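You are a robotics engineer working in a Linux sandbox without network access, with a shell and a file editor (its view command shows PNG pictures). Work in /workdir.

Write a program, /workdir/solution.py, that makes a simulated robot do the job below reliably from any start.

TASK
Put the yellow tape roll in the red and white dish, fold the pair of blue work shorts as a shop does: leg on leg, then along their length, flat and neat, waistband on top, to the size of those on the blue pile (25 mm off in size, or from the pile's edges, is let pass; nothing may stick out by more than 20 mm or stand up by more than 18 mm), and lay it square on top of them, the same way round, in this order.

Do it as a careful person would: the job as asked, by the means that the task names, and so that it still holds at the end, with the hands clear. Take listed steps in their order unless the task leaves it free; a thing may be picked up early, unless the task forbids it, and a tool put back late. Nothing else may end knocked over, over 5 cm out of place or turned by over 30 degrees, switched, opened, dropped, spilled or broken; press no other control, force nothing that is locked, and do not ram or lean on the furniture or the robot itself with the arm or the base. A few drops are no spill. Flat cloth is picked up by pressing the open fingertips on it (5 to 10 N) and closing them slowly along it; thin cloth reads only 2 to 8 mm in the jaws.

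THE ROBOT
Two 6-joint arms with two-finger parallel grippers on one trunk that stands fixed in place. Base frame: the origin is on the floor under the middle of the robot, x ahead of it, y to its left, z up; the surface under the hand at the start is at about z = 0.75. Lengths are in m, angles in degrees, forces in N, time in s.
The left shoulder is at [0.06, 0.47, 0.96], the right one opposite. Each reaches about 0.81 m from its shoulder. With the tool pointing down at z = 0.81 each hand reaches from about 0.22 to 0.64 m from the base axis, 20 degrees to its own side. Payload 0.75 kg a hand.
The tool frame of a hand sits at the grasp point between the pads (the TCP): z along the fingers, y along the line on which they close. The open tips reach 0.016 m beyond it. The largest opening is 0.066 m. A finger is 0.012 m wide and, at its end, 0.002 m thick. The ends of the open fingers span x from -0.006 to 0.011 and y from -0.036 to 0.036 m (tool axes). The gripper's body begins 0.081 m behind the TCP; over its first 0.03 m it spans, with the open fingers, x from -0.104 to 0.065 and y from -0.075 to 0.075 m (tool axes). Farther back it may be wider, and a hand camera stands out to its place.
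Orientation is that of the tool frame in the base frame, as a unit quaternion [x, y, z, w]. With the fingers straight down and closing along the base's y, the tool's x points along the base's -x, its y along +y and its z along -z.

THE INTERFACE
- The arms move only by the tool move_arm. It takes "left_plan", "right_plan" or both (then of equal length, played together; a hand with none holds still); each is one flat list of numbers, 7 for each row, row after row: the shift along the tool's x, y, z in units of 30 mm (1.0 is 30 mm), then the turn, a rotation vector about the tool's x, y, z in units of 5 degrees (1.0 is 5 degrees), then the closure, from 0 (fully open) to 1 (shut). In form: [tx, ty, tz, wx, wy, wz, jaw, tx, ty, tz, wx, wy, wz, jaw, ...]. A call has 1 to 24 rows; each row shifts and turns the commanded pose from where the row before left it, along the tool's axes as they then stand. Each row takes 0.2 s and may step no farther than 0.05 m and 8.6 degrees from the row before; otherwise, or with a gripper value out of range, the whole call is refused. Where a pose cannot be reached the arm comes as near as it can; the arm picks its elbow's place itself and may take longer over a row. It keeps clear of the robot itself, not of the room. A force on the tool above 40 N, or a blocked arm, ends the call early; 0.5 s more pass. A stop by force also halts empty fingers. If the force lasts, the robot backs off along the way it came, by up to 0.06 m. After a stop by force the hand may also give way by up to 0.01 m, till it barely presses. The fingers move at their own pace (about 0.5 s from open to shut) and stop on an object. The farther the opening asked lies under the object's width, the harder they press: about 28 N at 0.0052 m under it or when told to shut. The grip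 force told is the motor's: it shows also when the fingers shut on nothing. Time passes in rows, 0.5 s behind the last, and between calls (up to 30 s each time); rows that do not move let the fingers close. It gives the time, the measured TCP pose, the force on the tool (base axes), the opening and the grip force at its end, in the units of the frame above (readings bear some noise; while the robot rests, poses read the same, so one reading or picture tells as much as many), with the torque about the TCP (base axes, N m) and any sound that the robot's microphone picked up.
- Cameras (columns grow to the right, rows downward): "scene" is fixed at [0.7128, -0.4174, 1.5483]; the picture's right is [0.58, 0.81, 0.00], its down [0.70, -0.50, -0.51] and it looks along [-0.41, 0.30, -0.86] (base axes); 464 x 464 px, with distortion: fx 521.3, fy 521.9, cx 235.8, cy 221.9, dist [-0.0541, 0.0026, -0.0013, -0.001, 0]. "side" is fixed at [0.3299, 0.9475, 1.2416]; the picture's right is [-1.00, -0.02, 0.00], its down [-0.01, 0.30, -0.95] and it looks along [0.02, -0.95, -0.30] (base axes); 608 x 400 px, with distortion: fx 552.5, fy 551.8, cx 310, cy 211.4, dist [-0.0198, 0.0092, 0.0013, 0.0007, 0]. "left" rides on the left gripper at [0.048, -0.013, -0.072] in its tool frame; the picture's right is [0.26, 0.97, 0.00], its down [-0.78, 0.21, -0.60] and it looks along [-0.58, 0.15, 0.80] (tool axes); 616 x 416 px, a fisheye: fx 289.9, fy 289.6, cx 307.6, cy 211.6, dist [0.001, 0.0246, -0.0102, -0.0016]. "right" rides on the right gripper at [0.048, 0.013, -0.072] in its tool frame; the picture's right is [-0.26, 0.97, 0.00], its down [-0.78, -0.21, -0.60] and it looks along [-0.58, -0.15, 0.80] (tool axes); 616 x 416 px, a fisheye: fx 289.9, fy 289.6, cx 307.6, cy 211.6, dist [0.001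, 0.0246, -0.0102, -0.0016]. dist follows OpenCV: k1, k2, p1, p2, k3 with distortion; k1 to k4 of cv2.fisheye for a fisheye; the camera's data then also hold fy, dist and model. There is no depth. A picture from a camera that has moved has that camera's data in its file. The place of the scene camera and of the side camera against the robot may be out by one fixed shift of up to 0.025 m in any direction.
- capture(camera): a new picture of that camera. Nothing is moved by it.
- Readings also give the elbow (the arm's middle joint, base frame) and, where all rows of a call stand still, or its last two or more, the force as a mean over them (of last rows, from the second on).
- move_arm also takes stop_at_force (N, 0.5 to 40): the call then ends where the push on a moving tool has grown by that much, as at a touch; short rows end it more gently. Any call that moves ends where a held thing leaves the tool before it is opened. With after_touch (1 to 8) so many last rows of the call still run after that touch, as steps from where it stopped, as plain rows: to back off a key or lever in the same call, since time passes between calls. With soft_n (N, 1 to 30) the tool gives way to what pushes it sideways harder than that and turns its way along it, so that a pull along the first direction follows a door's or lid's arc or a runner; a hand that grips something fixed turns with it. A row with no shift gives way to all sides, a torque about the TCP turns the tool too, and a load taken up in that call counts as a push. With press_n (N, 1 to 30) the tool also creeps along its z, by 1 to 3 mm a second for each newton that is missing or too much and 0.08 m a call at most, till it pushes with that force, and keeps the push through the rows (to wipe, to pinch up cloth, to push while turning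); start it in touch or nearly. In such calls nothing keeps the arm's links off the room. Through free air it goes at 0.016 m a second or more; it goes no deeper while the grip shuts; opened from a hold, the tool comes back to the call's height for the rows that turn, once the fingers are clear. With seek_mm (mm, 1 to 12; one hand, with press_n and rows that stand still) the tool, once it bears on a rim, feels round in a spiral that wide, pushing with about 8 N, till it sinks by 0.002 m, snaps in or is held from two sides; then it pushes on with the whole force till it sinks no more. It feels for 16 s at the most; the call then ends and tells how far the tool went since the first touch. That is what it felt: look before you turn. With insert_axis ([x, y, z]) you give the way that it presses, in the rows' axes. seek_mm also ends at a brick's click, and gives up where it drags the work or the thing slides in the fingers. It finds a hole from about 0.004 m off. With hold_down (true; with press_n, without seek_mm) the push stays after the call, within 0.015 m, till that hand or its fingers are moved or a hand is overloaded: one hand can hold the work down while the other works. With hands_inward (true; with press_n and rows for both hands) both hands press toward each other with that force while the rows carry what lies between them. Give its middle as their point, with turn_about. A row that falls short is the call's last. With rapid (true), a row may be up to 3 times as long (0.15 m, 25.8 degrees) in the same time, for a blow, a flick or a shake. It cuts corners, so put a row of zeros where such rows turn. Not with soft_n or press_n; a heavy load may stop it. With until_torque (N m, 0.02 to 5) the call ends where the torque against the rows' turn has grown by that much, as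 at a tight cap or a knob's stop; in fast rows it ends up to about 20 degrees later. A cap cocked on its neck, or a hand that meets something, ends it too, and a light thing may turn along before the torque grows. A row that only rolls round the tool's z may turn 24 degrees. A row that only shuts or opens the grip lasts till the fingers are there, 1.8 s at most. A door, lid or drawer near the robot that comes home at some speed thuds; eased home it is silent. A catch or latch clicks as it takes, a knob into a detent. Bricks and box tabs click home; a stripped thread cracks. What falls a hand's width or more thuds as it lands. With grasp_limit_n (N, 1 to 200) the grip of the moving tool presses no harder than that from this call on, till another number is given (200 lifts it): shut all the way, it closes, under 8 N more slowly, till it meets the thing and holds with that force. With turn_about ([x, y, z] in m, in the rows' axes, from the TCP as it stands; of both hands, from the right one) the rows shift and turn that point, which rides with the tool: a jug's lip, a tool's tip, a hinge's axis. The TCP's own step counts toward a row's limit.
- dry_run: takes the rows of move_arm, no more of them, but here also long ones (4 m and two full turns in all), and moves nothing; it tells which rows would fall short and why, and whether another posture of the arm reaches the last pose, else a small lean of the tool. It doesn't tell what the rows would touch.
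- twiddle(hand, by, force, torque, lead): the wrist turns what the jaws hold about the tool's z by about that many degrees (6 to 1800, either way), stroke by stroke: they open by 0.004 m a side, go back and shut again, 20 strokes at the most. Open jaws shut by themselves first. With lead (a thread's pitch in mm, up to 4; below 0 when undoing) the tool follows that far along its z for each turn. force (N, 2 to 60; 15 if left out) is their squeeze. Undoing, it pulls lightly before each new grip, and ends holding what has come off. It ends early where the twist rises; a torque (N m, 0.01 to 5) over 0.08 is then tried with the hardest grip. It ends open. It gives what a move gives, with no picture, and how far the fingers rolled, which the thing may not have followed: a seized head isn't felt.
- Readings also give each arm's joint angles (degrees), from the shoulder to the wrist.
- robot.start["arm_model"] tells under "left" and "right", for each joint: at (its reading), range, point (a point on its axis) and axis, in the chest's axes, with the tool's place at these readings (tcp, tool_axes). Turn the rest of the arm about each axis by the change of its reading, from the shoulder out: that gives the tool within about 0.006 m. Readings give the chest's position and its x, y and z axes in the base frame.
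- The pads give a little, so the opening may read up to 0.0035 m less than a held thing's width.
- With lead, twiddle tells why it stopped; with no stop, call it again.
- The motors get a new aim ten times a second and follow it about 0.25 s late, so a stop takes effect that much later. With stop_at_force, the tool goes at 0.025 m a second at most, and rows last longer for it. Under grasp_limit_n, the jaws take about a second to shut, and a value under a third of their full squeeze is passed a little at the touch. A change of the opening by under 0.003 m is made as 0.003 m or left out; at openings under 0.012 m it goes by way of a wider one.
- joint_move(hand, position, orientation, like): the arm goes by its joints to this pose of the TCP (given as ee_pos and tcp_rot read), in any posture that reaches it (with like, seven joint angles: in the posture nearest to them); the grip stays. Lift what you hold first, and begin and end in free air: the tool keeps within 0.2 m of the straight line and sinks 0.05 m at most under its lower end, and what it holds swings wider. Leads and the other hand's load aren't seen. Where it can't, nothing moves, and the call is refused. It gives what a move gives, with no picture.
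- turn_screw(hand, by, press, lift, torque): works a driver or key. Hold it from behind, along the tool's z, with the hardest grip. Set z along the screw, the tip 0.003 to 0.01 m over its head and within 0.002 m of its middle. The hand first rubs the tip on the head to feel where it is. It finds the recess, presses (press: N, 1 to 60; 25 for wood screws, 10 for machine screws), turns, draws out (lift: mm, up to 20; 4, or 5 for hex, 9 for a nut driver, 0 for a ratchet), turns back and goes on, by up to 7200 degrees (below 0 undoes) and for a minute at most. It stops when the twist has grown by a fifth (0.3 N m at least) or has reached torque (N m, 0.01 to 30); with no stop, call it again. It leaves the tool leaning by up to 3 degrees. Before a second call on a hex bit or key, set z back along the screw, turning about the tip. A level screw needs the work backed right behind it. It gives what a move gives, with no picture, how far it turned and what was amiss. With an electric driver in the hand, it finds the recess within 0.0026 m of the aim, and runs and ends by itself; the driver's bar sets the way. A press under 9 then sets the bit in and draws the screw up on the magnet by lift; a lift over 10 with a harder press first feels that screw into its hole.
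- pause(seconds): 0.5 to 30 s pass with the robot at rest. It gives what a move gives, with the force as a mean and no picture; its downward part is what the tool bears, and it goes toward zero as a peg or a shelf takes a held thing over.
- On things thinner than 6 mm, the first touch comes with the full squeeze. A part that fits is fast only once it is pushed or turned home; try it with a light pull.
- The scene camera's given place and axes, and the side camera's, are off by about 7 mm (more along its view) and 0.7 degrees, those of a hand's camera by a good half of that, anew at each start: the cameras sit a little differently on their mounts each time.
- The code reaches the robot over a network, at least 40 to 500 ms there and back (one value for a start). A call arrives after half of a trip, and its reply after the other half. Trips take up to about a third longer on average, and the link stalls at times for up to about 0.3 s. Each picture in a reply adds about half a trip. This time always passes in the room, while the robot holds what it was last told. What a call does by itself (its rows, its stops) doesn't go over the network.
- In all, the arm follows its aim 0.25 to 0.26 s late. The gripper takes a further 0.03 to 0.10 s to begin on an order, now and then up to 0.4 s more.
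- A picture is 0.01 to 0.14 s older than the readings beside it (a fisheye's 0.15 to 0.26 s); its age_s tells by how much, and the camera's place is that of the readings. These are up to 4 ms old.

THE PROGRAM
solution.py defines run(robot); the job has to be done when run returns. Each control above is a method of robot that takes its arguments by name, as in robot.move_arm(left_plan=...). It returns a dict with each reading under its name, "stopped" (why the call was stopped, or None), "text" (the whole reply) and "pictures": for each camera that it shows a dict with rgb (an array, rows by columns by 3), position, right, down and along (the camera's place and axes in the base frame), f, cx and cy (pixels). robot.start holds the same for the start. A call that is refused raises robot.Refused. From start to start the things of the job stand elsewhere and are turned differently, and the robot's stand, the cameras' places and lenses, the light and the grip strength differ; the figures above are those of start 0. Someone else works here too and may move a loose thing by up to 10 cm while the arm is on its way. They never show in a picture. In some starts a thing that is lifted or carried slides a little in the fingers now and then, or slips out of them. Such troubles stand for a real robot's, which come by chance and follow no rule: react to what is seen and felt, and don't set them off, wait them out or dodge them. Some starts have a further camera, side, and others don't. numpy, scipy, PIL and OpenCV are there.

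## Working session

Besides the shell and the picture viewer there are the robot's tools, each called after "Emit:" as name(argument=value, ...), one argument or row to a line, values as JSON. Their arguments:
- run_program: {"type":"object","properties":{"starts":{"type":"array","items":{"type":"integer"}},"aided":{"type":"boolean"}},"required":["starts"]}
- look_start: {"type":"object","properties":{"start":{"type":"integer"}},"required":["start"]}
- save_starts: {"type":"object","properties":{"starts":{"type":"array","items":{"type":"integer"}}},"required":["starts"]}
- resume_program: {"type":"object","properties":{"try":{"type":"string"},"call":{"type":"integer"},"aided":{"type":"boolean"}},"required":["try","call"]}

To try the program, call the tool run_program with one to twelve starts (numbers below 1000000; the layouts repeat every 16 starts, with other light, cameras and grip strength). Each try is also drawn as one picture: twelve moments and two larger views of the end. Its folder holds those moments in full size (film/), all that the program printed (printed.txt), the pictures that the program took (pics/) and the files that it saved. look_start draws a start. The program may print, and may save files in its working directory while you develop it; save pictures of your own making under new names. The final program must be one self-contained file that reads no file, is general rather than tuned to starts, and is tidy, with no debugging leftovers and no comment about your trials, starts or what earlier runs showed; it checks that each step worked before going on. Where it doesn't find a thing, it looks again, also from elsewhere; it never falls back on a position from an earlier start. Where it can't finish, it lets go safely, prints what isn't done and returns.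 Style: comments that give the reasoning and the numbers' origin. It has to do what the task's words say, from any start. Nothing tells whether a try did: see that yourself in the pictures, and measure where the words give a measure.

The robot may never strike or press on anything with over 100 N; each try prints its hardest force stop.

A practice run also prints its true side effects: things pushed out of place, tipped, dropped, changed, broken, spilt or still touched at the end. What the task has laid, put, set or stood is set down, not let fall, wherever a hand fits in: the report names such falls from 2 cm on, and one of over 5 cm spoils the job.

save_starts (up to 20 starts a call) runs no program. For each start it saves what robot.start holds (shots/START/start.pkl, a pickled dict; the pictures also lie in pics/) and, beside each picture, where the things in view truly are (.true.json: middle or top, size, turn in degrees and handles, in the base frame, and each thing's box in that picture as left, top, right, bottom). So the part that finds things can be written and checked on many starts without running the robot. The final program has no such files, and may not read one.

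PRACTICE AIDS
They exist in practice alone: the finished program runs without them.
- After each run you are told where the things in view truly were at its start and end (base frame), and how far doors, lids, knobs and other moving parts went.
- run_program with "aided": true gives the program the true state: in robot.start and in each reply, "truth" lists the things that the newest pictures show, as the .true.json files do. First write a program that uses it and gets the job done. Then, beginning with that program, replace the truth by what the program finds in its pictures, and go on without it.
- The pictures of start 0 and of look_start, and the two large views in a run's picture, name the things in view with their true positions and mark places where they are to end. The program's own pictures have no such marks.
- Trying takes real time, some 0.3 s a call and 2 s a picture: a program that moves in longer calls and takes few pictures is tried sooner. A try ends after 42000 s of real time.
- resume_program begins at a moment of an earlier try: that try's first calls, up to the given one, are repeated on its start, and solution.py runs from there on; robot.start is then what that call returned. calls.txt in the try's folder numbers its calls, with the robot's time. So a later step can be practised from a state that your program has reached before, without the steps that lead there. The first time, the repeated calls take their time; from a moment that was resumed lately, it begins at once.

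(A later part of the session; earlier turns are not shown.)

```bash
cd /workdir; ls; ls runs | tail -20; wc -l src/*.py dev/*.py; cat runs/015_start0/dbg.txt | cut -c1-220
```

```text
dev
pics
runs
shots
solution.py
src
start0
tmp
013_start6
013_start9
014_start0
014_start1
014_start13
014_start14
014_start2
014_start3
014_start4
014_start5
014_start6
014_start7
014_start8
014_start9
015_start0
015_start10
015_start13
015_start14
015_start15
015_start5
   172 src/a_base.py
   277 src/b_vision.py
   190 src/c_arms.py
   123 src/d_tape.py
   223 src/e_fold.py
    82 src/f_pile.py
    35 dev/cam.py
    26 dev/e1.py
    13 dev/e2.py
    62 dev/e3.py
     7 dev/e4.py
    10 dev/e5.py
    20 dev/e6.py
    10 dev/e7.py
    17 dev/e8.py
    56 dev/f1.py
    86 dev/f2.py
   114 dev/f3.py
   167 dev/f4.py
    40 dev/g1.py
    29 dev/g2.py
    69 dev/hook.py
   115 dev/lib0.py
    79 dev/mock.py
    15 dev/off.py
    65 dev/vis.py
  2102 total
  1 t=3.4(7) survey:652 move L n=13 p=[0.375 0.561 1.132] d=[-5  1  2] F=[-9 -2 -7] w=0.0659 g=0  
  1 t=3.4(7) survey:652 move R n=13 p=[ 0.381 -0.36   1.095] d=[ 1  0 -6] F=[-8 -3 -7] w=0.0659 g=0  
  2 cap left survey:654 corners [[0.223, 0.337, 0.756], [0.223, -0.297, 0.756], [0.703, -0.178, 0.757], [0.702, 0.214, 0.761]] top 0.768 neck [0.703, 0.02, 0.752]
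  3 cap right survey:654 corners [[0.223, 0.337, 0.756], [0.223, -0.297, 0.756], [0.703, -0.178, 0.757], [0.702, 0.214, 0.761]] top 0.768 neck [0.703, 0.02, 0.752]
    fit SHORTS guess [0.23 0.03] 0.0 -> [0.223 0.023] -0.8 seen 1.91 left w=[-2.7 -0.5 -1.7] dp=[ 0. -1.  1.] right w=[-0.   0.7  1.4] dp=[0. 1. 0.]
  4 cap scene survey:660 corners [[0.223, 0.337, 0.756], [0.223, -0.297, 0.756], [0.703, -0.178, 0.757], [0.702, 0.214, 0.761]] top 0.768 neck [0.703, 0.02, 0.752]
    fit SHORTS guess [0.223 0.023] -0.8 -> [0.223 0.023] -0.8 seen 1.96 scene w=[-0.3 -0.  -0.5] dp=[ 0. -1.  5.]
  5 t=5.4(16) find_pile:671 move L n=1 p=[0.38  0.563 1.131] d=[0 3 1] F=[0 1 4] w=0.0659 g=0  
  6 cap left find_pile:672 corners [[0.223, 0.337, 0.756], [0.223, -0.297, 0.756], [0.703, -0.178, 0.757], [0.702, 0.214, 0.761]] top 0.768 neck [0.703, 0.02, 0.752]
    fit PILE guess [0.22 0.69] 0.0 -> [0.217 0.689] 1.7 seen 0.69 left w=[-2.8 -0.3 -1.7] dp=[0. 0. 1.]
  7 t=7.2(22) put_tape_in_dish:752 move R n=3 p=[ 0.424 -0.415  1.021] d=[0 2 5] F=[2 0 4] w=0.0659 g=0  
  8 cap right locate:697 corners [[0.223, 0.337, 0.756], [0.223, -0.297, 0.756], [0.703, -0.178, 0.757], [0.702, 0.214, 0.761]] top 0.768 neck [0.703, 0.02, 0.752]
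    find yellow tape roll right [ 0.464 -0.376] err [-4. -3.]
  9 cap right locate:697 corners [[0.223, 0.337, 0.756], [0.223, -0.297, 0.756], [0.703, -0.178, 0.757], [0.702, 0.214, 0.761]] top 0.768 neck [0.703, 0.02, 0.752]
    find red and white dish right [ 0.296 -0.402] err [-6.  1.]
 10 t=9.2(29) pick_tape:718 move R n=4 p=[ 0.482 -0.376  0.862] d=[-6 -3 -4] F=[-10  -3   0] w=0.0421 g=0  
 11 cap right locate:697 corners [[0.223, 0.337, 0.756], [0.223, -0.297, 0.756], [0.703, -0.178, 0.757], [0.702, 0.214, 0.761]] top 0.768 neck [0.703, 0.02, 0.752]
    find yellow tape roll right [ 0.468 -0.374] err [-0. -1.]
 12 t=10.4(33) pick_tape:718 move R n=2 p=[ 0.492 -0.371  0.816] d=[0 0 0] F=[-2 -1  2] w=0.0421 g=0  
 13 cap right locate:697 corners [[0.223, 0.337, 0.756], [0.223, -0.297, 0.756], [0.703, -0.178, 0.757], [0.702, 0.214, 0.761]] top 0.768 neck [0.703, 0.02, 0.752]
    find yellow tape roll right [ 0.468 -0.374] err [-0. -1.]
 14 t=11.7(38) pick_tape:722 move R n=1 p=[ 0.495 -0.37   0.8  ] d=[3 1 2] F=[4 0 4] w=0.0421 g=0  
 15 t=12.5(40) pick_tape:723 settle R n=1 p=[ 0.493 -0.371  0.798] d=[1 0 0] F=[4 0 2] w=0.0421 g=0  
 16 t=14.4(44) pick_tape:725 move R n=1 p=[ 0.491 -0.371  0.772] d=[-1  0  0] F=[4 0 4] w=0.0421 g=0 stop_at_force=15 
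 17 t=15.4(46) pick_tape:728 shut R n=1 p=[ 0.491 -0.371  0.771] d=[-1  0 -1] F=[-4 -1  5] w=0.0137 g=28  
 18 t=16.7(50) set_tape_down:736 move R n=3 p=[ 0.486 -0.372  0.811] d=[-5 -1 -7] F=[-2  0 -6] w=0.0137 g=29  
 19 t=18.6(56) set_tape_down:740 move R n=6 p=[ 0.325 -0.398  0.825] d=[5 1 6] F=[ 8  1 -3] w=0.0137 g=28  
 20 cap right locate:697 corners [[0.223, 0.337, 0.756], [0.223, -0.297, 0.756], [0.703, -0.178, 0.757], [0.702, 0.214, 0.761]] top 0.768 neck [0.703, 0.02, 0.752]
    find red and white dish right [ 0.294 -0.408] err [-8. -5.]
 21 t=20.0(62) set_tape_down:745 move R n=3 p=[ 0.318 -0.404  0.794] d=[0 1 2] F=[3 0 5] w=0.0137 g=29  
 22 t=21.9(68) set_tape_down:746 move R n=1 p=[ 0.319 -0.405  0.779] d=[1 0 2] F=[-3 -1  5] w=0.0137 g=28 stop_at_force=10 STOP stopped in row 1 (right hand): the force on the tool changed by as much as was asked; the co
 23 t=23.2(73) set_tape_down:747 grip R n=1 p=[ 0.319 -0.405  0.779] d=[0 0 0] F=[ 0 -1  0] w=0.0256 g=0  
 24 t=25.0(77) put_tape_in_dish:758 move R n=6 p=[ 0.357 -0.429  0.97 ] d=[-3  0 -6] F=[ 1  0 -6] w=0.0256 g=0  
 25 cap right locate:697 corners [[0.223, 0.337, 0.756], [0.223, -0.297, 0.756], [0.703, -0.178, 0.757], [0.702, 0.214, 0.761]] top 0.768 neck [0.703, 0.02, 0.752]
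    find red and white dish right [ 0.296 -0.406] err [-6. -3.]
 26 cap right locate:697 corners [[0.223, 0.337, 0.756], [0.223, -0.297, 0.756], [0.703, -0.178, 0.757], [0.702, 0.214, 0.761]] top 0.768 neck [0.703, 0.02, 0.752]
    find yellow tape roll right [ 0.292 -0.406] err [-4.  2.]
 27 t=27.8(86) survey:652 move L n=8 p=[0.4   0.221 1.095] d=[ 0  1 -5] F=[-10   7  -7] w=0.0659 g=0  
 27 t=27.8(86) survey:652 move R n=8 p=[ 0.402 -0.221  1.096] d=[ 2 -1 -4] F=[-9 -7 -7] w=0.0659 g=0  
 28 cap left survey:654 corners [[0.223, 0.337, 0.756], [0.223, -0.297, 0.756], [0.703, -0.178, 0.757], [0.702, 0.214, 0.761]] top 0.768 neck [0.703, 0.02, 0.752]
 29 cap right survey:654 corners [[0.223, 0.337, 0.756], [0.223, -0.297, 0.756], [0.703, -0.178, 0.757], [0.702, 0.214, 0.761]] top 0.768 neck [0.703, 0.02, 0.752]
    fit SHORTS guess [0.231 0.025] -6.0 -> [0.224 0.018] -0.8 seen 1.83 left w=[-1.9  1.7 -2. ] dp=[-0.  1. -1.] right w=[-0.4  0.4  0.9] dp=[ 1. -1. -0.]
 30 cap scene survey:660 corners [[0.223, 0.337, 0.756], [0.223, -0.297, 0.756], [0.703, -0.178, 0.757], [0.702, 0.214, 0.761]] top 0.768 neck [0.703, 0.02, 0.752]
    fit SHORTS guess [0.224 0.018] -0.8 -> [0.224 0.018] -0.8 seen 1.89 scene w=[-0.4 -0.  -0.5] dp=[ 1. -5.  6.]
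mounts {'left': [[1.2, 0.9, -0.7], [0.9, 0.7, -0.0], [2.3, 0.4, -0.8]], 'right': [[-2.6, 0.9, 1.9], [-1.7, 0.2, 1.2], [-2.8, 1.0, 1.2]]}
 31 t=32.7(99) find_corner:790 move L n=16 p=[0.666 0.221 0.87 ] d=[-3 -3 -4] F=[-14   4   1] w=0.0659 g=0  
 32 cap left find_corner:791 corners [[0.223, 0.337, 0.756], [0.223, -0.297, 0.756], [0.703, -0.178, 0.757], [0.702, 0.214, 0.761]] top 0.768 neck [0.703, 0.02, 0.752]
    fit WAIST_CORNER guess [0.694 0.205] -5.8 -> [0.694 0.207] -3.5 seen 0.24 left w=[-2.3  1.  -1.8] dp=[ 0. -0.  0.]
 33 t=34.3(104) _body:1155 move L n=3 p=[0.678 0.343 0.804] d=[ 4 -3  4] F=[2 0 2] w=0.0659 g=0  
 34 t=35.2(107) touch:623 settle L n=1 p=[0.674 0.345 0.799] d=[ 0 -1 -2] F=[ 6 -1 -1] w=0.0659 g=0  
 35 t=36.2(109) touch:624 move L n=2 p=[0.673 0.345 0.786] d=[-1 -1  1] F=[2 0 4] w=0.0659 g=0  
 36 t=37.7(112) touch:627 grip L n=4 p=[0.673 0.346 0.782] d=[-1  0 -3] F=[-11   3  12] w=0.0659 g=0 press_n=3 insert_axis=[0.   0.67 0.74] 
 37 t=39.7(117) _body:1157 move L n=7 p=[0.676 0.29  0.782] d=[-3  5 -2] F=[-12   3   5] w=0.0659 g=0 press_n=3 insert_axis=[0.   0.67 0.74] 
end [0.678 0.3   0.785]
 38 t=41.1(120) _body:1159 move L n=1 p=[0.674 0.289 0.783] d=[-3 -1  1] F=[-4  1 -4] w=0.0000 g=22  
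 39 t=41.9(122) _body:1160 shut L n=1 p=[0.674 0.289 0.784] d=[-2 -1  2] F=[-3  0 -4] w=0.0000 g=22  
 40 t=43.1(124) _body:1161 move L n=3 p=[0.676 0.3   0.881] d=[-2  0 -4] F=[-1  1 -6] w=0.0655 g=0  
 41 t=45.8(130) _body:1163 move L n=10 p=[0.369 0.203 1.058] d=[3 1 8] F=[ 1 -1 -5] w=0.0655 g=0  
 41 t=45.8(130) _body:1163 move R n=10 p=[ 0.38  -0.192  1.053] d=[2 0 3] F=[10  8  5] w=0.0659 g=0  
 42 t=47.6(134) _body:1164 move L n=6 p=[0.292 0.068 0.846] d=[ 6  3 10] F=[ 1 -1  4] w=0.0655 g=0  
 42 t=47.6(134) _body:1164 move R n=6 p=[ 0.46  -0.058  0.831] d=[-1 -5 -5] F=[-17 -14   0] w=0.0659 g=0  
 43 cap scene gap corners [[0.223, 0.337, 0.756], [0.223, -0.297, 0.756], [0.703, -0.178, 0.757], [0.702, 0.214, 0.761]] top 0.768 neck [0.703, 0.02, 0.752]
 44 t=49.3(139) _body:1172 move L n=4 p=[0.306 0.099 0.915] d=[-3  1 -5] F=[ 0  0 -6] w=0.0655 g=0  
 44 t=49.3(139) _body:1172 move R n=4 p=[ 0.48  -0.021  0.908] d=[ -2  -2 -12] F=[ 0 -1 -4] w=0.0659 g=0  
   leans [12, 21] t: 49.3 left_ee_pos: [0.3058, 0.0993, 0.9155] left_tcp_rot: [0.281, 0.954, 0.003, 0.1] left_contact_force: [-0.2, -0.5, -6.3] left_torque: [-0.21, -0.
 45 t=50.8(142) _body:1172 move L n=4 p=[0.334 0.14  1.039] d=[-2  0 -1] F=[ 1 -1 -6] w=0.0655 g=0  
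 45 t=50.8(142) _body:1172 move R n=4 p=[0.512 0.024 1.035] d=[ 2  2 -5] F=[ 9  7 -1] w=0.0659 g=0  
   leans [12, 44] t: 50.8 left_ee_pos: [0.3341, 0.1396, 1.0393] left_tcp_rot: [0.278, 0.955, 0.002, 0.102] left_contact_force: [0.6, -0.7, -5.7] left_torque: [-0.22, -0
 46 t=52.5(146) _body:1172 move L n=5 p=[0.402 0.104 1.042] d=[-2  0  2] F=[-9  9 -5] w=0.0655 g=0  
 46 t=52.5(146) _body:1172 move R n=5 p=[ 0.502 -0.079  1.04 ] d=[1 3 0] F=[ 0 -1 -6] w=0.0659 g=0  
   leans [12, 24] t: 52.5 left_ee_pos: [0.4021, 0.1037, 1.0419] left_tcp_rot: [0.502, 0.858, -0.031, 0.103] left_contact_force: [-8.8, 9.0, -4.7] left_torque: [-0.16, -
 47 t=54.0(149) _body:1172 move L n=4 p=[0.468 0.076 1.04 ] d=[ 0 -1  0] F=[-14  12  -8] w=0.0655 g=0  
 47 t=54.0(149) _body:1172 move R n=4 p=[ 0.465 -0.131  1.047] d=[1 2 7] F=[15 11  6] w=0.0659 g=0  
   leans [18, 12] t: 54.0 left_ee_pos: [0.4677, 0.0759, 1.0405] left_tcp_rot: [0.698, 0.699, -0.049, 0.147] left_contact_force: [-14.3, 12.2, -7.9] left_torque: [-0.15,
 48 t=55.8(154) _body:1172 move L n=5 p=[0.531 0.057 1.038] d=[ 0 -2 -2] F=[-14  10  -4] w=0.0655 g=0  
 48 t=55.8(154) _body:1172 move R n=5 p=[ 0.428 -0.125  1.044] d=[ 0 -1  4] F=[9 9 3] w=0.0659 g=0  
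   leans [33, 12] t: 55.8 left_ee_pos: [0.5306, 0.0573, 1.0385] left_tcp_rot: [0.838, 0.469, 0.015, 0.278] left_contact_force: [-13.8, 10.2, -3.9] left_torque: [0.25, 0
 49 t=57.5(157) _body:1172 move L n=5 p=[0.598 0.05  1.039] d=[-1  0 -1] F=[-15  10  -4] w=0.0655 g=0  
 49 t=57.5(157) _body:1172 move R n=5 p=[ 0.419 -0.063  1.04 ] d=[-2 -1  0] F=[-11 -14  -7] w=0.0659 g=0  
   leans [49, 12] t: 57.5 left_ee_pos: [0.5984, 0.0495, 1.0386] left_tcp_rot: [0.888, 0.217, 0.181, 0.362] left_contact_force: [-14.9, 10.4, -4.2] left_torque: [0.25, 0
 50 t=58.8(160) _body:1172 move L n=3 p=[0.574 0.09  1.006] d=[ 1 -2 -4] F=[-12   8  -5] w=0.0655 g=0  
 50 t=58.8(160) _body:1172 move R n=3 p=[ 0.394 -0.021  1.009] d=[ 0 -2 -1] F=[ -8 -10  -2] w=0.0659 g=0  
   leans [32, 12] t: 58.8 left_ee_pos: [0.5737, 0.0899, 1.0062] left_tcp_rot: [0.931, 0.244, 0.105, 0.253] left_contact_force: [-11.7, 7.7, -5.3] left_torque: [-0.17, -
 51 t=60.0(163) _body:1172 move L n=3 p=[0.538 0.149 0.969] d=[ 3 -2  9] F=[0 0 3] w=0.0655 g=0  
 51 t=60.0(163) _body:1172 move R n=3 p=[0.358 0.04  0.959] d=[ 0 -1 -1] F=[ -9 -17  -3] w=0.0659 g=0  
   leans [14, 14] t: 60.0 left_ee_pos: [0.5385, 0.1495, 0.9686] left_tcp_rot: [0.955, 0.274, -0.005, 0.115] left_contact_force: [0.1, -0.2, 2.8] left_torque: [-0.18, -0
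 52 t=61.6(167) _body:1172 move L n=5 p=[0.468 0.257 0.835] d=[-2 -1  0] F=[13 -6 -4] w=0.0655 g=0  
 52 t=61.6(167) _body:1172 move R n=5 p=[0.294 0.144 0.833] d=[ 3 -2 -2] F=[ -6 -18   1] w=0.0659 g=0  
   leans [12, 26] t: 61.6 left_ee_pos: [0.4677, 0.2568, 0.8346] left_tcp_rot: [0.951, 0.292, -0.099, 0.01] left_contact_force: [13.1, -6.1, -3.5] left_torque: [0.04, 0.
 53 t=62.5(169) _body:1172 move L n=1 p=[0.456 0.279 0.815] d=[0 0 0] F=[12 -6 -4] w=0.0655 g=0  
 53 t=62.5(169) _body:1172 move R n=1 p=[0.28  0.167 0.814] d=[ 2 -1 -1] F=[ -5 -18   2] w=0.0659 g=0  
   leans [12, 29] t: 62.5 left_ee_pos: [0.4559, 0.279, 0.8147] left_tcp_rot: [0.952, 0.291, -0.099, 0.009] left_contact_force: [11.8, -5.6, -4.3] left_torque: [0.1, 0.2
 54 cap scene laid corners [[0.223, 0.337, 0.756], [0.223, -0.297, 0.756], [0.703, -0.178, 0.757], [0.702, 0.214, 0.761]] top 0.768 neck [0.703, 0.02, 0.752]
 55 t=65.3(176) _body:1175 move L n=10 p=[0.457 0.281 0.831] d=[1 2 1] F=[10 -5 -3] w=0.0655 g=0  
 55 t=65.3(176) _body:1175 move R n=10 p=[ 0.367 -0.056  1.079] d=[-3  4 -2] F=[ 0  0 -6] w=0.0659 g=0  
 56 cap right watch corners [[0.223, 0.337, 0.756], [0.223, -0.297, 0.756], [0.703, -0.178, 0.757], [0.702, 0.214, 0.761]] top 0.768 neck [0.703, 0.02, 0.752]
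 57 t=68.0(183) find_pile:671 move L n=9 p=[0.374 0.561 1.127] d=[-6  1 -3] F=[-2  0 -4] w=0.0655 g=0  
 58 cap left find_pile:672 corners [[0.223, 0.337, 0.756], [0.223, -0.297, 0.756], [0.703, -0.178, 0.757], [0.702, 0.214, 0.761]] top 0.768 neck [0.703, 0.02, 0.752]
    fit PILE guess [0.22 0.69] 0.0 -> [0.213 0.687] 2.2 seen 0.69 left w=[-2.7 -0.1 -1.7] dp=[ 0.  0. -1.]
 59 cap right _body:1178 corners [[0.223, 0.337, 0.756], [0.223, -0.297, 0.756], [0.703, -0.178, 0.757], [0.702, 0.214, 0.761]] top 0.768 neck [0.703, 0.02, 0.752]
    fit PILE guess [0.213 0.687] 2.2 -> [0.213 0.687] 2.1 seen 0.49 right w=[-0.1  0.4  1.2] dp=[-0.  0.  0.]
 60 t=71.8(194) approach:633 move L n=13 p=[0.24  0.626 0.826] d=[ 6 -2  0] F=[1 1 6] w=0.0655 g=0  
 61 t=72.7(196) touch:623 settle L n=1 p=[0.235 0.628 0.825] d=[ 1  0 -1] F=[ 4  2 -3] w=0.0655 g=0  
 62 t=73.5(198) touch:624 move L n=1 p=[0.232 0.628 0.81 ] d=[-2  0  0] F=[1 1 5] w=0.0655 g=0  
 63 t=75.0(202) touch:627 grip L n=4 p=[0.233 0.628 0.806] d=[-1  0 -4] F=[1 1 6] w=0.0655 g=0 press_n=4 
 64 t=76.4(205) touch:627 grip L n=4 p=[0.233 0.628 0.802] d=[-1  0 -4] F=[0 1 6] w=0.0655 g=0 press_n=4 
 65 t=77.5(207) pat:1071 move L n=2 p=[0.231 0.627 0.868] d=[-3 -1 -2] F=[ 1  0 -8] w=0.0655 g=0  
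```

```bash
cd /workdir; cat src/a_base.py src/c_arms.py
```

```text
"""Put the tape roll in the dish, fold the shorts and lay them on the pile.

Lengths are in m and angles in degrees; headings count from the base's x toward its y.
"""
import cv2
import numpy as np
from scipy.optimize import least_squares
from scipy.spatial.transform import Rotation

HANDS = ('left', 'right')
SHOULDER = {'left': np.array([0.06, 0.47, 0.96]), 'right': np.array([0.06, -0.47, 0.96])}
TABLE = 0.75
OPEN = 0.066         # largest opening
TIP = 0.016          # the fingertips reach this far beyond the TCP
WRIST = 0.2          # from the wrist's axis to the TCP
REACH = 0.582        # shoulder to wrist; the links add up to 0.606, the rest keeps the elbow bent
UP = np.array([0.0, 0.0, 1.0])


class Failed(Exception):
    """A step did not work, even when it was tried again."""


# ---------------------------------------------------------------- geometry

def unit(heading):
    return np.array([np.cos(np.radians(heading)), np.sin(np.radians(heading))])


def heading_of(vector):
    return np.degrees(np.arctan2(vector[1], vector[0]))


def wrap(angle):
    return (angle + 180) % 360 - 180


def turned(points, angle):
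    c, s = unit(angle)
    return np.asarray(points, float) @ np.array([[c, s], [-s, c]])


def xyz(xy, z=0.0):
    return np.array([xy[0], xy[1], z])


def rotation(vector):
    return Rotation.from_rotvec(vector).as_matrix()


def leaning(lean, toward):
    """The rotation that swings downward fingers by `lean` toward a heading."""
    return rotation(xyz(unit(toward - 90)) * np.radians(lean))


def tool(yaw, lean=0.0, toward=None):
    """Fingers down, the camera looking toward `yaw` and the jaws closing across that heading."""
    down = rotation(UP * np.radians(yaw)) @ np.diag([-1.0, 1.0, -1.0])
    return leaning(lean, yaw if toward is None else toward) @ down


def in_reach(hand, position, axes):
    return np.linalg.norm(position - WRIST * axes[:, 2] - SHOULDER[hand]) <= REACH


def reaching(hand, position, axes, toward=None):
    """The pose with the fingers leaning, away from the shoulder if not told, just as far as the reach needs."""
    position = np.array(position, float)
    toward = heading_of(position - SHOULDER[hand]) if toward is None else toward
    for lean in range(65):
        leant = leaning(lean, toward) @ axes
        if in_reach(hand, position, leant):
            break
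    return position, leant


def tips_at(point, axes, side=0.0):
    """The pose that puts the fingertips on a point; their middle lies 3 mm along the tool's x."""
    return point - axes @ [0.003, side, TIP], axes


def raised(pose, height):
    return pose[0] + height * UP, pose[1]


def trailing(axis, step, length):
    """The heading of a cloth's axis after its front was drawn by a step: it swings into line like a trailer."""
    way = heading_of(step)
    lag = np.tan(np.radians(wrap(way - axis)) / 2) * np.exp(-np.linalg.norm(step) / length)
    return way - 2 * np.degrees(np.arctan(lag))


class Frame:
    """A place and a heading on the table."""

    def __init__(self, origin, angle):
        self.origin = np.array(origin[:2], float)
        self.angle = float(angle)

    def to_base(self, points):
        return self.origin + turned(points, self.angle)

    def to_own(self, points):
        return turned(np.asarray(points, float) - self.origin, -self.angle)

    def at(self, u, v, z):
        return xyz(self.to_base([u, v]), z)


class Shape:
    """An outline, counter-clockwise in its own frame, and the heights of its bottom and top."""

    def __init__(self, corners, bottom, top):
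        self.corners = np.array(corners, float)
        self.heights = (bottom, top)
        sides = np.diff(self.corners, axis=0)
        self.lengths = np.linalg.norm(sides, axis=1)
        self.along = sides / self.lengths[:, None]
        self.normals = turned(self.along, -90)

    def nearest(self, points, normals):
        """For each edge point: the nearest side that faces its way, and the distance to it."""
        offsets = points[:, None] - self.corners[:-1]
        run = np.clip((offsets * self.along).sum(2), 0, self.lengths)
        distance = np.linalg.norm(offsets - run[..., None] * self.along, axis=2)
        distance[normals @ self.normals.T < 0.6] = 1.0
        return distance.argmin(1), distance.min(1)

    def coverage(self, points, within=0.012):
        """The length of outline that has edge points near it."""
        marks = np.concatenate([start + np.arange(0.005, length, 0.01)[:, None] * along
                                for start, length, along in zip(self.corners, self.lengths, self.along)])
        if not len(points):
            return 0.0
        return 0.01 * np.sum(np.linalg.norm(marks[:, None] - points, axis=2).min(1) < within)


# ---------------------------------------------------------------- the things' shapes
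# The outlines were traced in the hand cameras' pictures. In the shorts' frame u runs from the
# middle of the hem to the waistband and v to the left of that.

LENGTH = 0.48
HEM = 0.317          # half width at the hem
WAIST = 0.194        # half width at the waistband
CROSS = 0.202        # the cross fold's u: it leaves the waist half as long as the pile, 0.278
SIDE = np.array([(0, HEM), (0.168, 0.299), (0.188, 0.283), (0.215, 0.283), (0.28, 0.268),
                 (0.34, 0.247), (0.40, 0.217), (0.44, 0.195), (LENGTH, WAIST)])
INSEAM = np.array([(0.188, 0), (0.181, 0.010), (0.165, 0.018), (0, 0.036)])
RIGHT_HALF = np.vstack([INSEAM, SIDE, [(LENGTH, 0)]]) * [1, -1]
SHORTS = Shape(np.vstack([RIGHT_HALF, RIGHT_HALF[-2::-1] * [1, -1]]), 0.752, 0.754)
LOWER_HALF = Shape(np.vstack([[(0, -0.1)], SIDE * [1, -1], [(LENGTH, -0.08)]]), 0.752, 0.754)
STRIP = Shape(np.vstack([RIGHT_HALF, RIGHT_HALF[:1]]), 0.752, 0.758)
# The two corners that are picked up, each with its origin in the corner.
HEM_CORNER = Shape([(0.07, -0.0075), (0, 0), (0, -0.05)], 0.752, 0.754)
WAIST_CORNER = Shape([(0, -0.08), (0, 0), (-0.04, 0.001), (-0.08, 0.023), (-0.14, 0.053)], 0.752, 0.758)
# Folded, the origin is where the two folds meet; u runs to the waistband, the notch is at -v.
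FOLDED = np.array([(0, 0), (0, -0.285), (0.034, -0.299), (0.202, -0.317), (0.202, -0.215),
                   (0.238, -0.195), (0.278, -0.194), (0.278, 0), (0, 0)])
PILE_TOP = 0.782
PILE = Shape([(0.006, -0.004), (-0.006, -0.274), (0.005, -0.286), (0.04, -0.297), (0.175, -0.306),
              (0.197, -0.286), (0.197, -0.212), (0.22, -0.201), (0.267, -0.196), (0.272, -0.003),
              (0.006, -0.004)], 0.754, 0.778)
# The sides that stay on the table while the folded pair is drawn by its corner.
TRAILING_SIDES = Shape(np.vstack([[(0, -0.2)], FOLDED[1:-2], [(0.278, -0.05)]]), 0.753, 0.762)

TAPE_RADII = (0.017, 0.031)
TAPE_HEIGHT = 0.019
DISH_RADIUS = 0.06
DISH_RIM = 0.785
DISH_FLOOR = 0.758


# ---------------------------------------------------------------- the arms

STICKING = np.radians(0.9)   # friction keeps the shoulder this far behind its aim
STICKING_TORQUE = 2.4        # N m, which is what that much lag presses with


def turn_between(start, end):
    """The rotation vector, in the first tool's axes, that leads to the second."""
    return Rotation.from_matrix(start.T @ end).as_rotvec()


def upper_arm_angle(hand, position, axes):
    wrist = position - WRIST * axes[:, 2] - SHOULDER[hand]
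    distance = np.linalg.norm(wrist)
    return np.degrees(np.arcsin(wrist[2] / distance) + np.arccos(min(distance / 0.606, 1)))


def shoulder_lag(hand, position):
    """How far the TCP would rise if the shoulder rose by its lag."""
    offset = position - SHOULDER[hand]
    return STICKING * np.cross(xyz(unit(heading_of(offset) - 90)), offset)


class Arms:
    """Takes the hands to poses (position, axes) and takes pictures.

    A hand truly stands turned by several degrees from its reading, enough to lift one open finger
    8 mm off the table. Fits to the shorts measure that twist; all poses given here allow for it.
    """

    def __init__(self, robot):
        self.robot = robot
        self.reading = robot.start
        self.aim = {hand: self.told(hand) for hand in HANDS}
        self.lead = dict.fromkeys(HANDS, 0.0)   # how many shoulder lags the command lies above the aim
        self.opening = dict.fromkeys(HANDS, OPEN)
        self.twists = {hand: [(SHOULDER[hand], np.zeros(3), np.radians([4.0, 4.0, 4.0]))] for hand in HANDS}
        self.mounts = {hand: [] for hand in HANDS}
        self.scene_error = (np.zeros(6), np.r_[np.radians([0.8] * 3), [0.015] * 3])
        for hand in HANDS:
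            if hand in robot.start['pictures']:
                self.hand_view(hand, robot.start['pictures'][hand])

    def told(self, hand):
        return (np.array(self.reading[hand + '_ee_pos']),
                Rotation.from_quat(self.reading[hand + '_tcp_rot']).as_matrix())

    def twist(self, hand, position):
        """The twist expected at a place and its doubt; it drifts by some 4 degrees a metre."""
        weights = np.array([1 / (doubt ** 2 + np.radians(4 * np.linalg.norm(position - place)) ** 2)
                            for place, _, doubt in self.twists[hand]])
        twist = (weights * [twist for _, twist, _ in self.twists[hand]]).sum(0) / weights.sum(0)
        return twist, np.hypot(weights.max(0) ** -0.5, np.radians(0.5))

    def pose(self, hand):
        position, axes = self.told(hand)
        return position, rotation(self.twist(hand, position)[0]) @ axes

    def place(self, hand):
        return self.told(hand)[0]

    def width(self, hand):
        return self.reading[hand + '_gripper_width']

    def hand_view(self, hand, picture):
        pose, mounts = self.told(hand), self.mounts[hand]
        twist, doubt = self.twist(hand, pose[0])
        view = View(hand, picture, np.r_[twist, 0, 0, 0], np.r_[doubt, [0.003] * 3], pose, self.width(hand))
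        if self.width(hand) > 0.06 and len(mounts) < 3:
            mount = mount_error(view, pose, self.width(hand))
            mounts.extend([] if mount is None else [mount])
        if mounts:
            view.told += pose[1] @ np.median(mounts, 0)
        return view

    def look(self, camera):
        picture = self.robot.capture(camera=camera)['pictures'][camera]
        return self.hand_view(camera, picture) if camera in HANDS else View(camera, picture, *self.scene_error)

    def learn(self, view):
        """Keep what a fit has shown about a camera."""
        if view.camera in HANDS:
            self.twists[view.camera].append((view.pivot, view.error[:3], view.doubt[:3]))
        else:
            self.scene_error = (view.error, np.hypot(view.doubt, np.r_[np.radians([0.1] * 3), [0.001] * 3]))

    def correct_aim(self, hand, share, turn_share=0.0):
        """Count the next rows from a share of the way to where the hand is, to make up for what it lacks."""
        (position, axes), (told, told_axes) = self.aim[hand], self.told(hand)
        self.aim[hand] = (position + share * (told - position),
                          axes @ rotation(turn_share * turn_between(axes, told_axes)))

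    def send(self, rows, **options):
        for first in range(0, len(next(iter(rows.values()))), 24):
            plans = {hand + '_plan': np.ravel(own[first:first + 24]).tolist() for hand, own in rows.items()}
            self.reading = self.robot.move_arm(**plans, **options)
            for hand in rows:
                if self.reading['stopped']:   # the robot counts on from where it stopped
                    self.aim[hand], self.lead[hand] = self.told(hand), 0.0
                elif 'press_n' in options:    # its command has crept on under the surface
                    self.correct_aim(hand, UP)
                    lever = np.linalg.norm((self.place(hand) - SHOULDER[hand])[:2])
                    self.lead[hand] = -1 - options['press_n'] * lever / STICKING_TORQUE
            if self.reading['stopped']:
                return False
        return True

    def step_to(self, hand, position, axes, pressing):
        """Move the aim to a pose; give the shift, the turn and the axes that the command starts from."""
        axes = rotation(-self.twist(hand, position)[0]) @ axes
        start, start_axes = self.aim[hand]
        shift = position - start
        if pressing:
            shift[2] = 0
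        else:
            rise = upper_arm_angle(hand, position, axes) - upper_arm_angle(hand, start, start_axes)
            lead = np.clip(np.clip(self.lead[hand], -1, 1) + rise / 0.4, -1, 1)
            shift += lead * shoulder_lag(hand, position) - self.lead[hand] * shoulder_lag(hand, start)
            self.lead[hand] = lead
        self.aim[hand] = (position, axes)
        return shift, turn_between(start_axes, axes), start_axes

    def move(self, ways, speed=0.24, openings=None, touching=False, **options):
        """Take hands through their lists of poses, in step. False if the robot ended it early."""
        self.opening.update(openings or {})
        pressing = 'press_n' in options
        rows = {hand: [] for hand in ways}
        for index in range(max(map(len, ways.values()))):
            steps = {hand: self.step_to(hand, *way[min(index, len(way) - 1)], pressing) for hand, way in ways.items()}
            # A row takes 0.2 s and may turn by 8.6 degrees; its units are 30 mm and 5 degrees.
            count = int(np.ceil(max(max(np.linalg.norm(shift) / (0.2 * speed), np.degrees(np.linalg.norm(turn)) / 8.4, 1)
                                    for shift, turn, _ in steps.values())))
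            for hand, (shift, turn, axes) in steps.items():
                for row in range(count):
                    own_shift = shift / count @ axes @ rotation(turn * row / count)
                    rows[hand].append([*own_shift / 0.03, *np.degrees(turn) / count / 5, 1 - self.opening[hand] / OPEN])
        if not self.send(rows, **options):
            return False
        if not (touching or pressing):
            for hand in ways:
                self.correct_aim(hand, 0.6, 0.15)
        return True

    def settle(self, poses, within=0.004):
        """Make up for what the hands still lack of these poses."""
        for _ in range(2):
            off = [hand for hand in poses if np.linalg.norm(self.place(hand) - poses[hand][0]) > within]
            if not off:
                return
            for hand in off:
                self.correct_aim(hand, 1.0)
            self.move({hand: [poses[hand]] for hand in off})

    def grip(self, openings, rows=1, **options):
        """Change the openings in so many even steps, with the hands at rest."""
        plans = {hand: [[0] * 6 + [1 - step / OPEN] for step in np.linspace(self.opening[hand], opening, rows + 1)[1:]]
                 for hand, opening in openings.items()}
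        self.opening.update(openings)
        return self.send(plans, **options)

    def shut(self, hands, rows=1, **options):
        """Shut the fingers; a call can end before they are there, so go on till they squeeze."""
        for _ in range(4):
            self.grip(dict.fromkeys(hands, 0.0), rows, **options)
            if all(self.reading[hand + '_grip_force'] > 15 and self.width(hand) < 0.02 for hand in hands):
                return
            self.opening.update({hand: min(self.width(hand), OPEN) for hand in hands})
            rows = 1

    def touch(self, poses, force, **options):
        """Come straight down on these poses and creep on till the fingertips bear with that force."""
        self.settle({hand: raised(pose, 0.016) for hand, pose in poses.items()}, 0.005)
        self.move({hand: [pose] for hand, pose in poses.items()}, speed=0.12, touching=True)
        for _ in range(5):
            before = {hand: self.place(hand)[2] for hand in poses}
            self.grip({hand: self.opening[hand] for hand in poses}, 4, press_n=force, **options)
            # A joint that sticks in mid-air stands still too, so the height has to be right as well.
            if all(before[hand] - 0.004 < self.place(hand)[2] < poses[hand][0][2] + 0.009 for hand in poses):
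                return

    def approach(self, poses, opening):
        self.move({hand: [raised(pose, 0.06), raised(pose, 0.016)] for hand, pose in poses.items()},
                  openings=dict.fromkeys(poses, opening))

    def pinch(self, poses, opening, force, rows):
        """Gather flat cloth into a ridge under each of these poses."""
        self.approach(poses, opening)
        self.touch(poses, force)
        self.shut(poses, rows, press_n=force)
```

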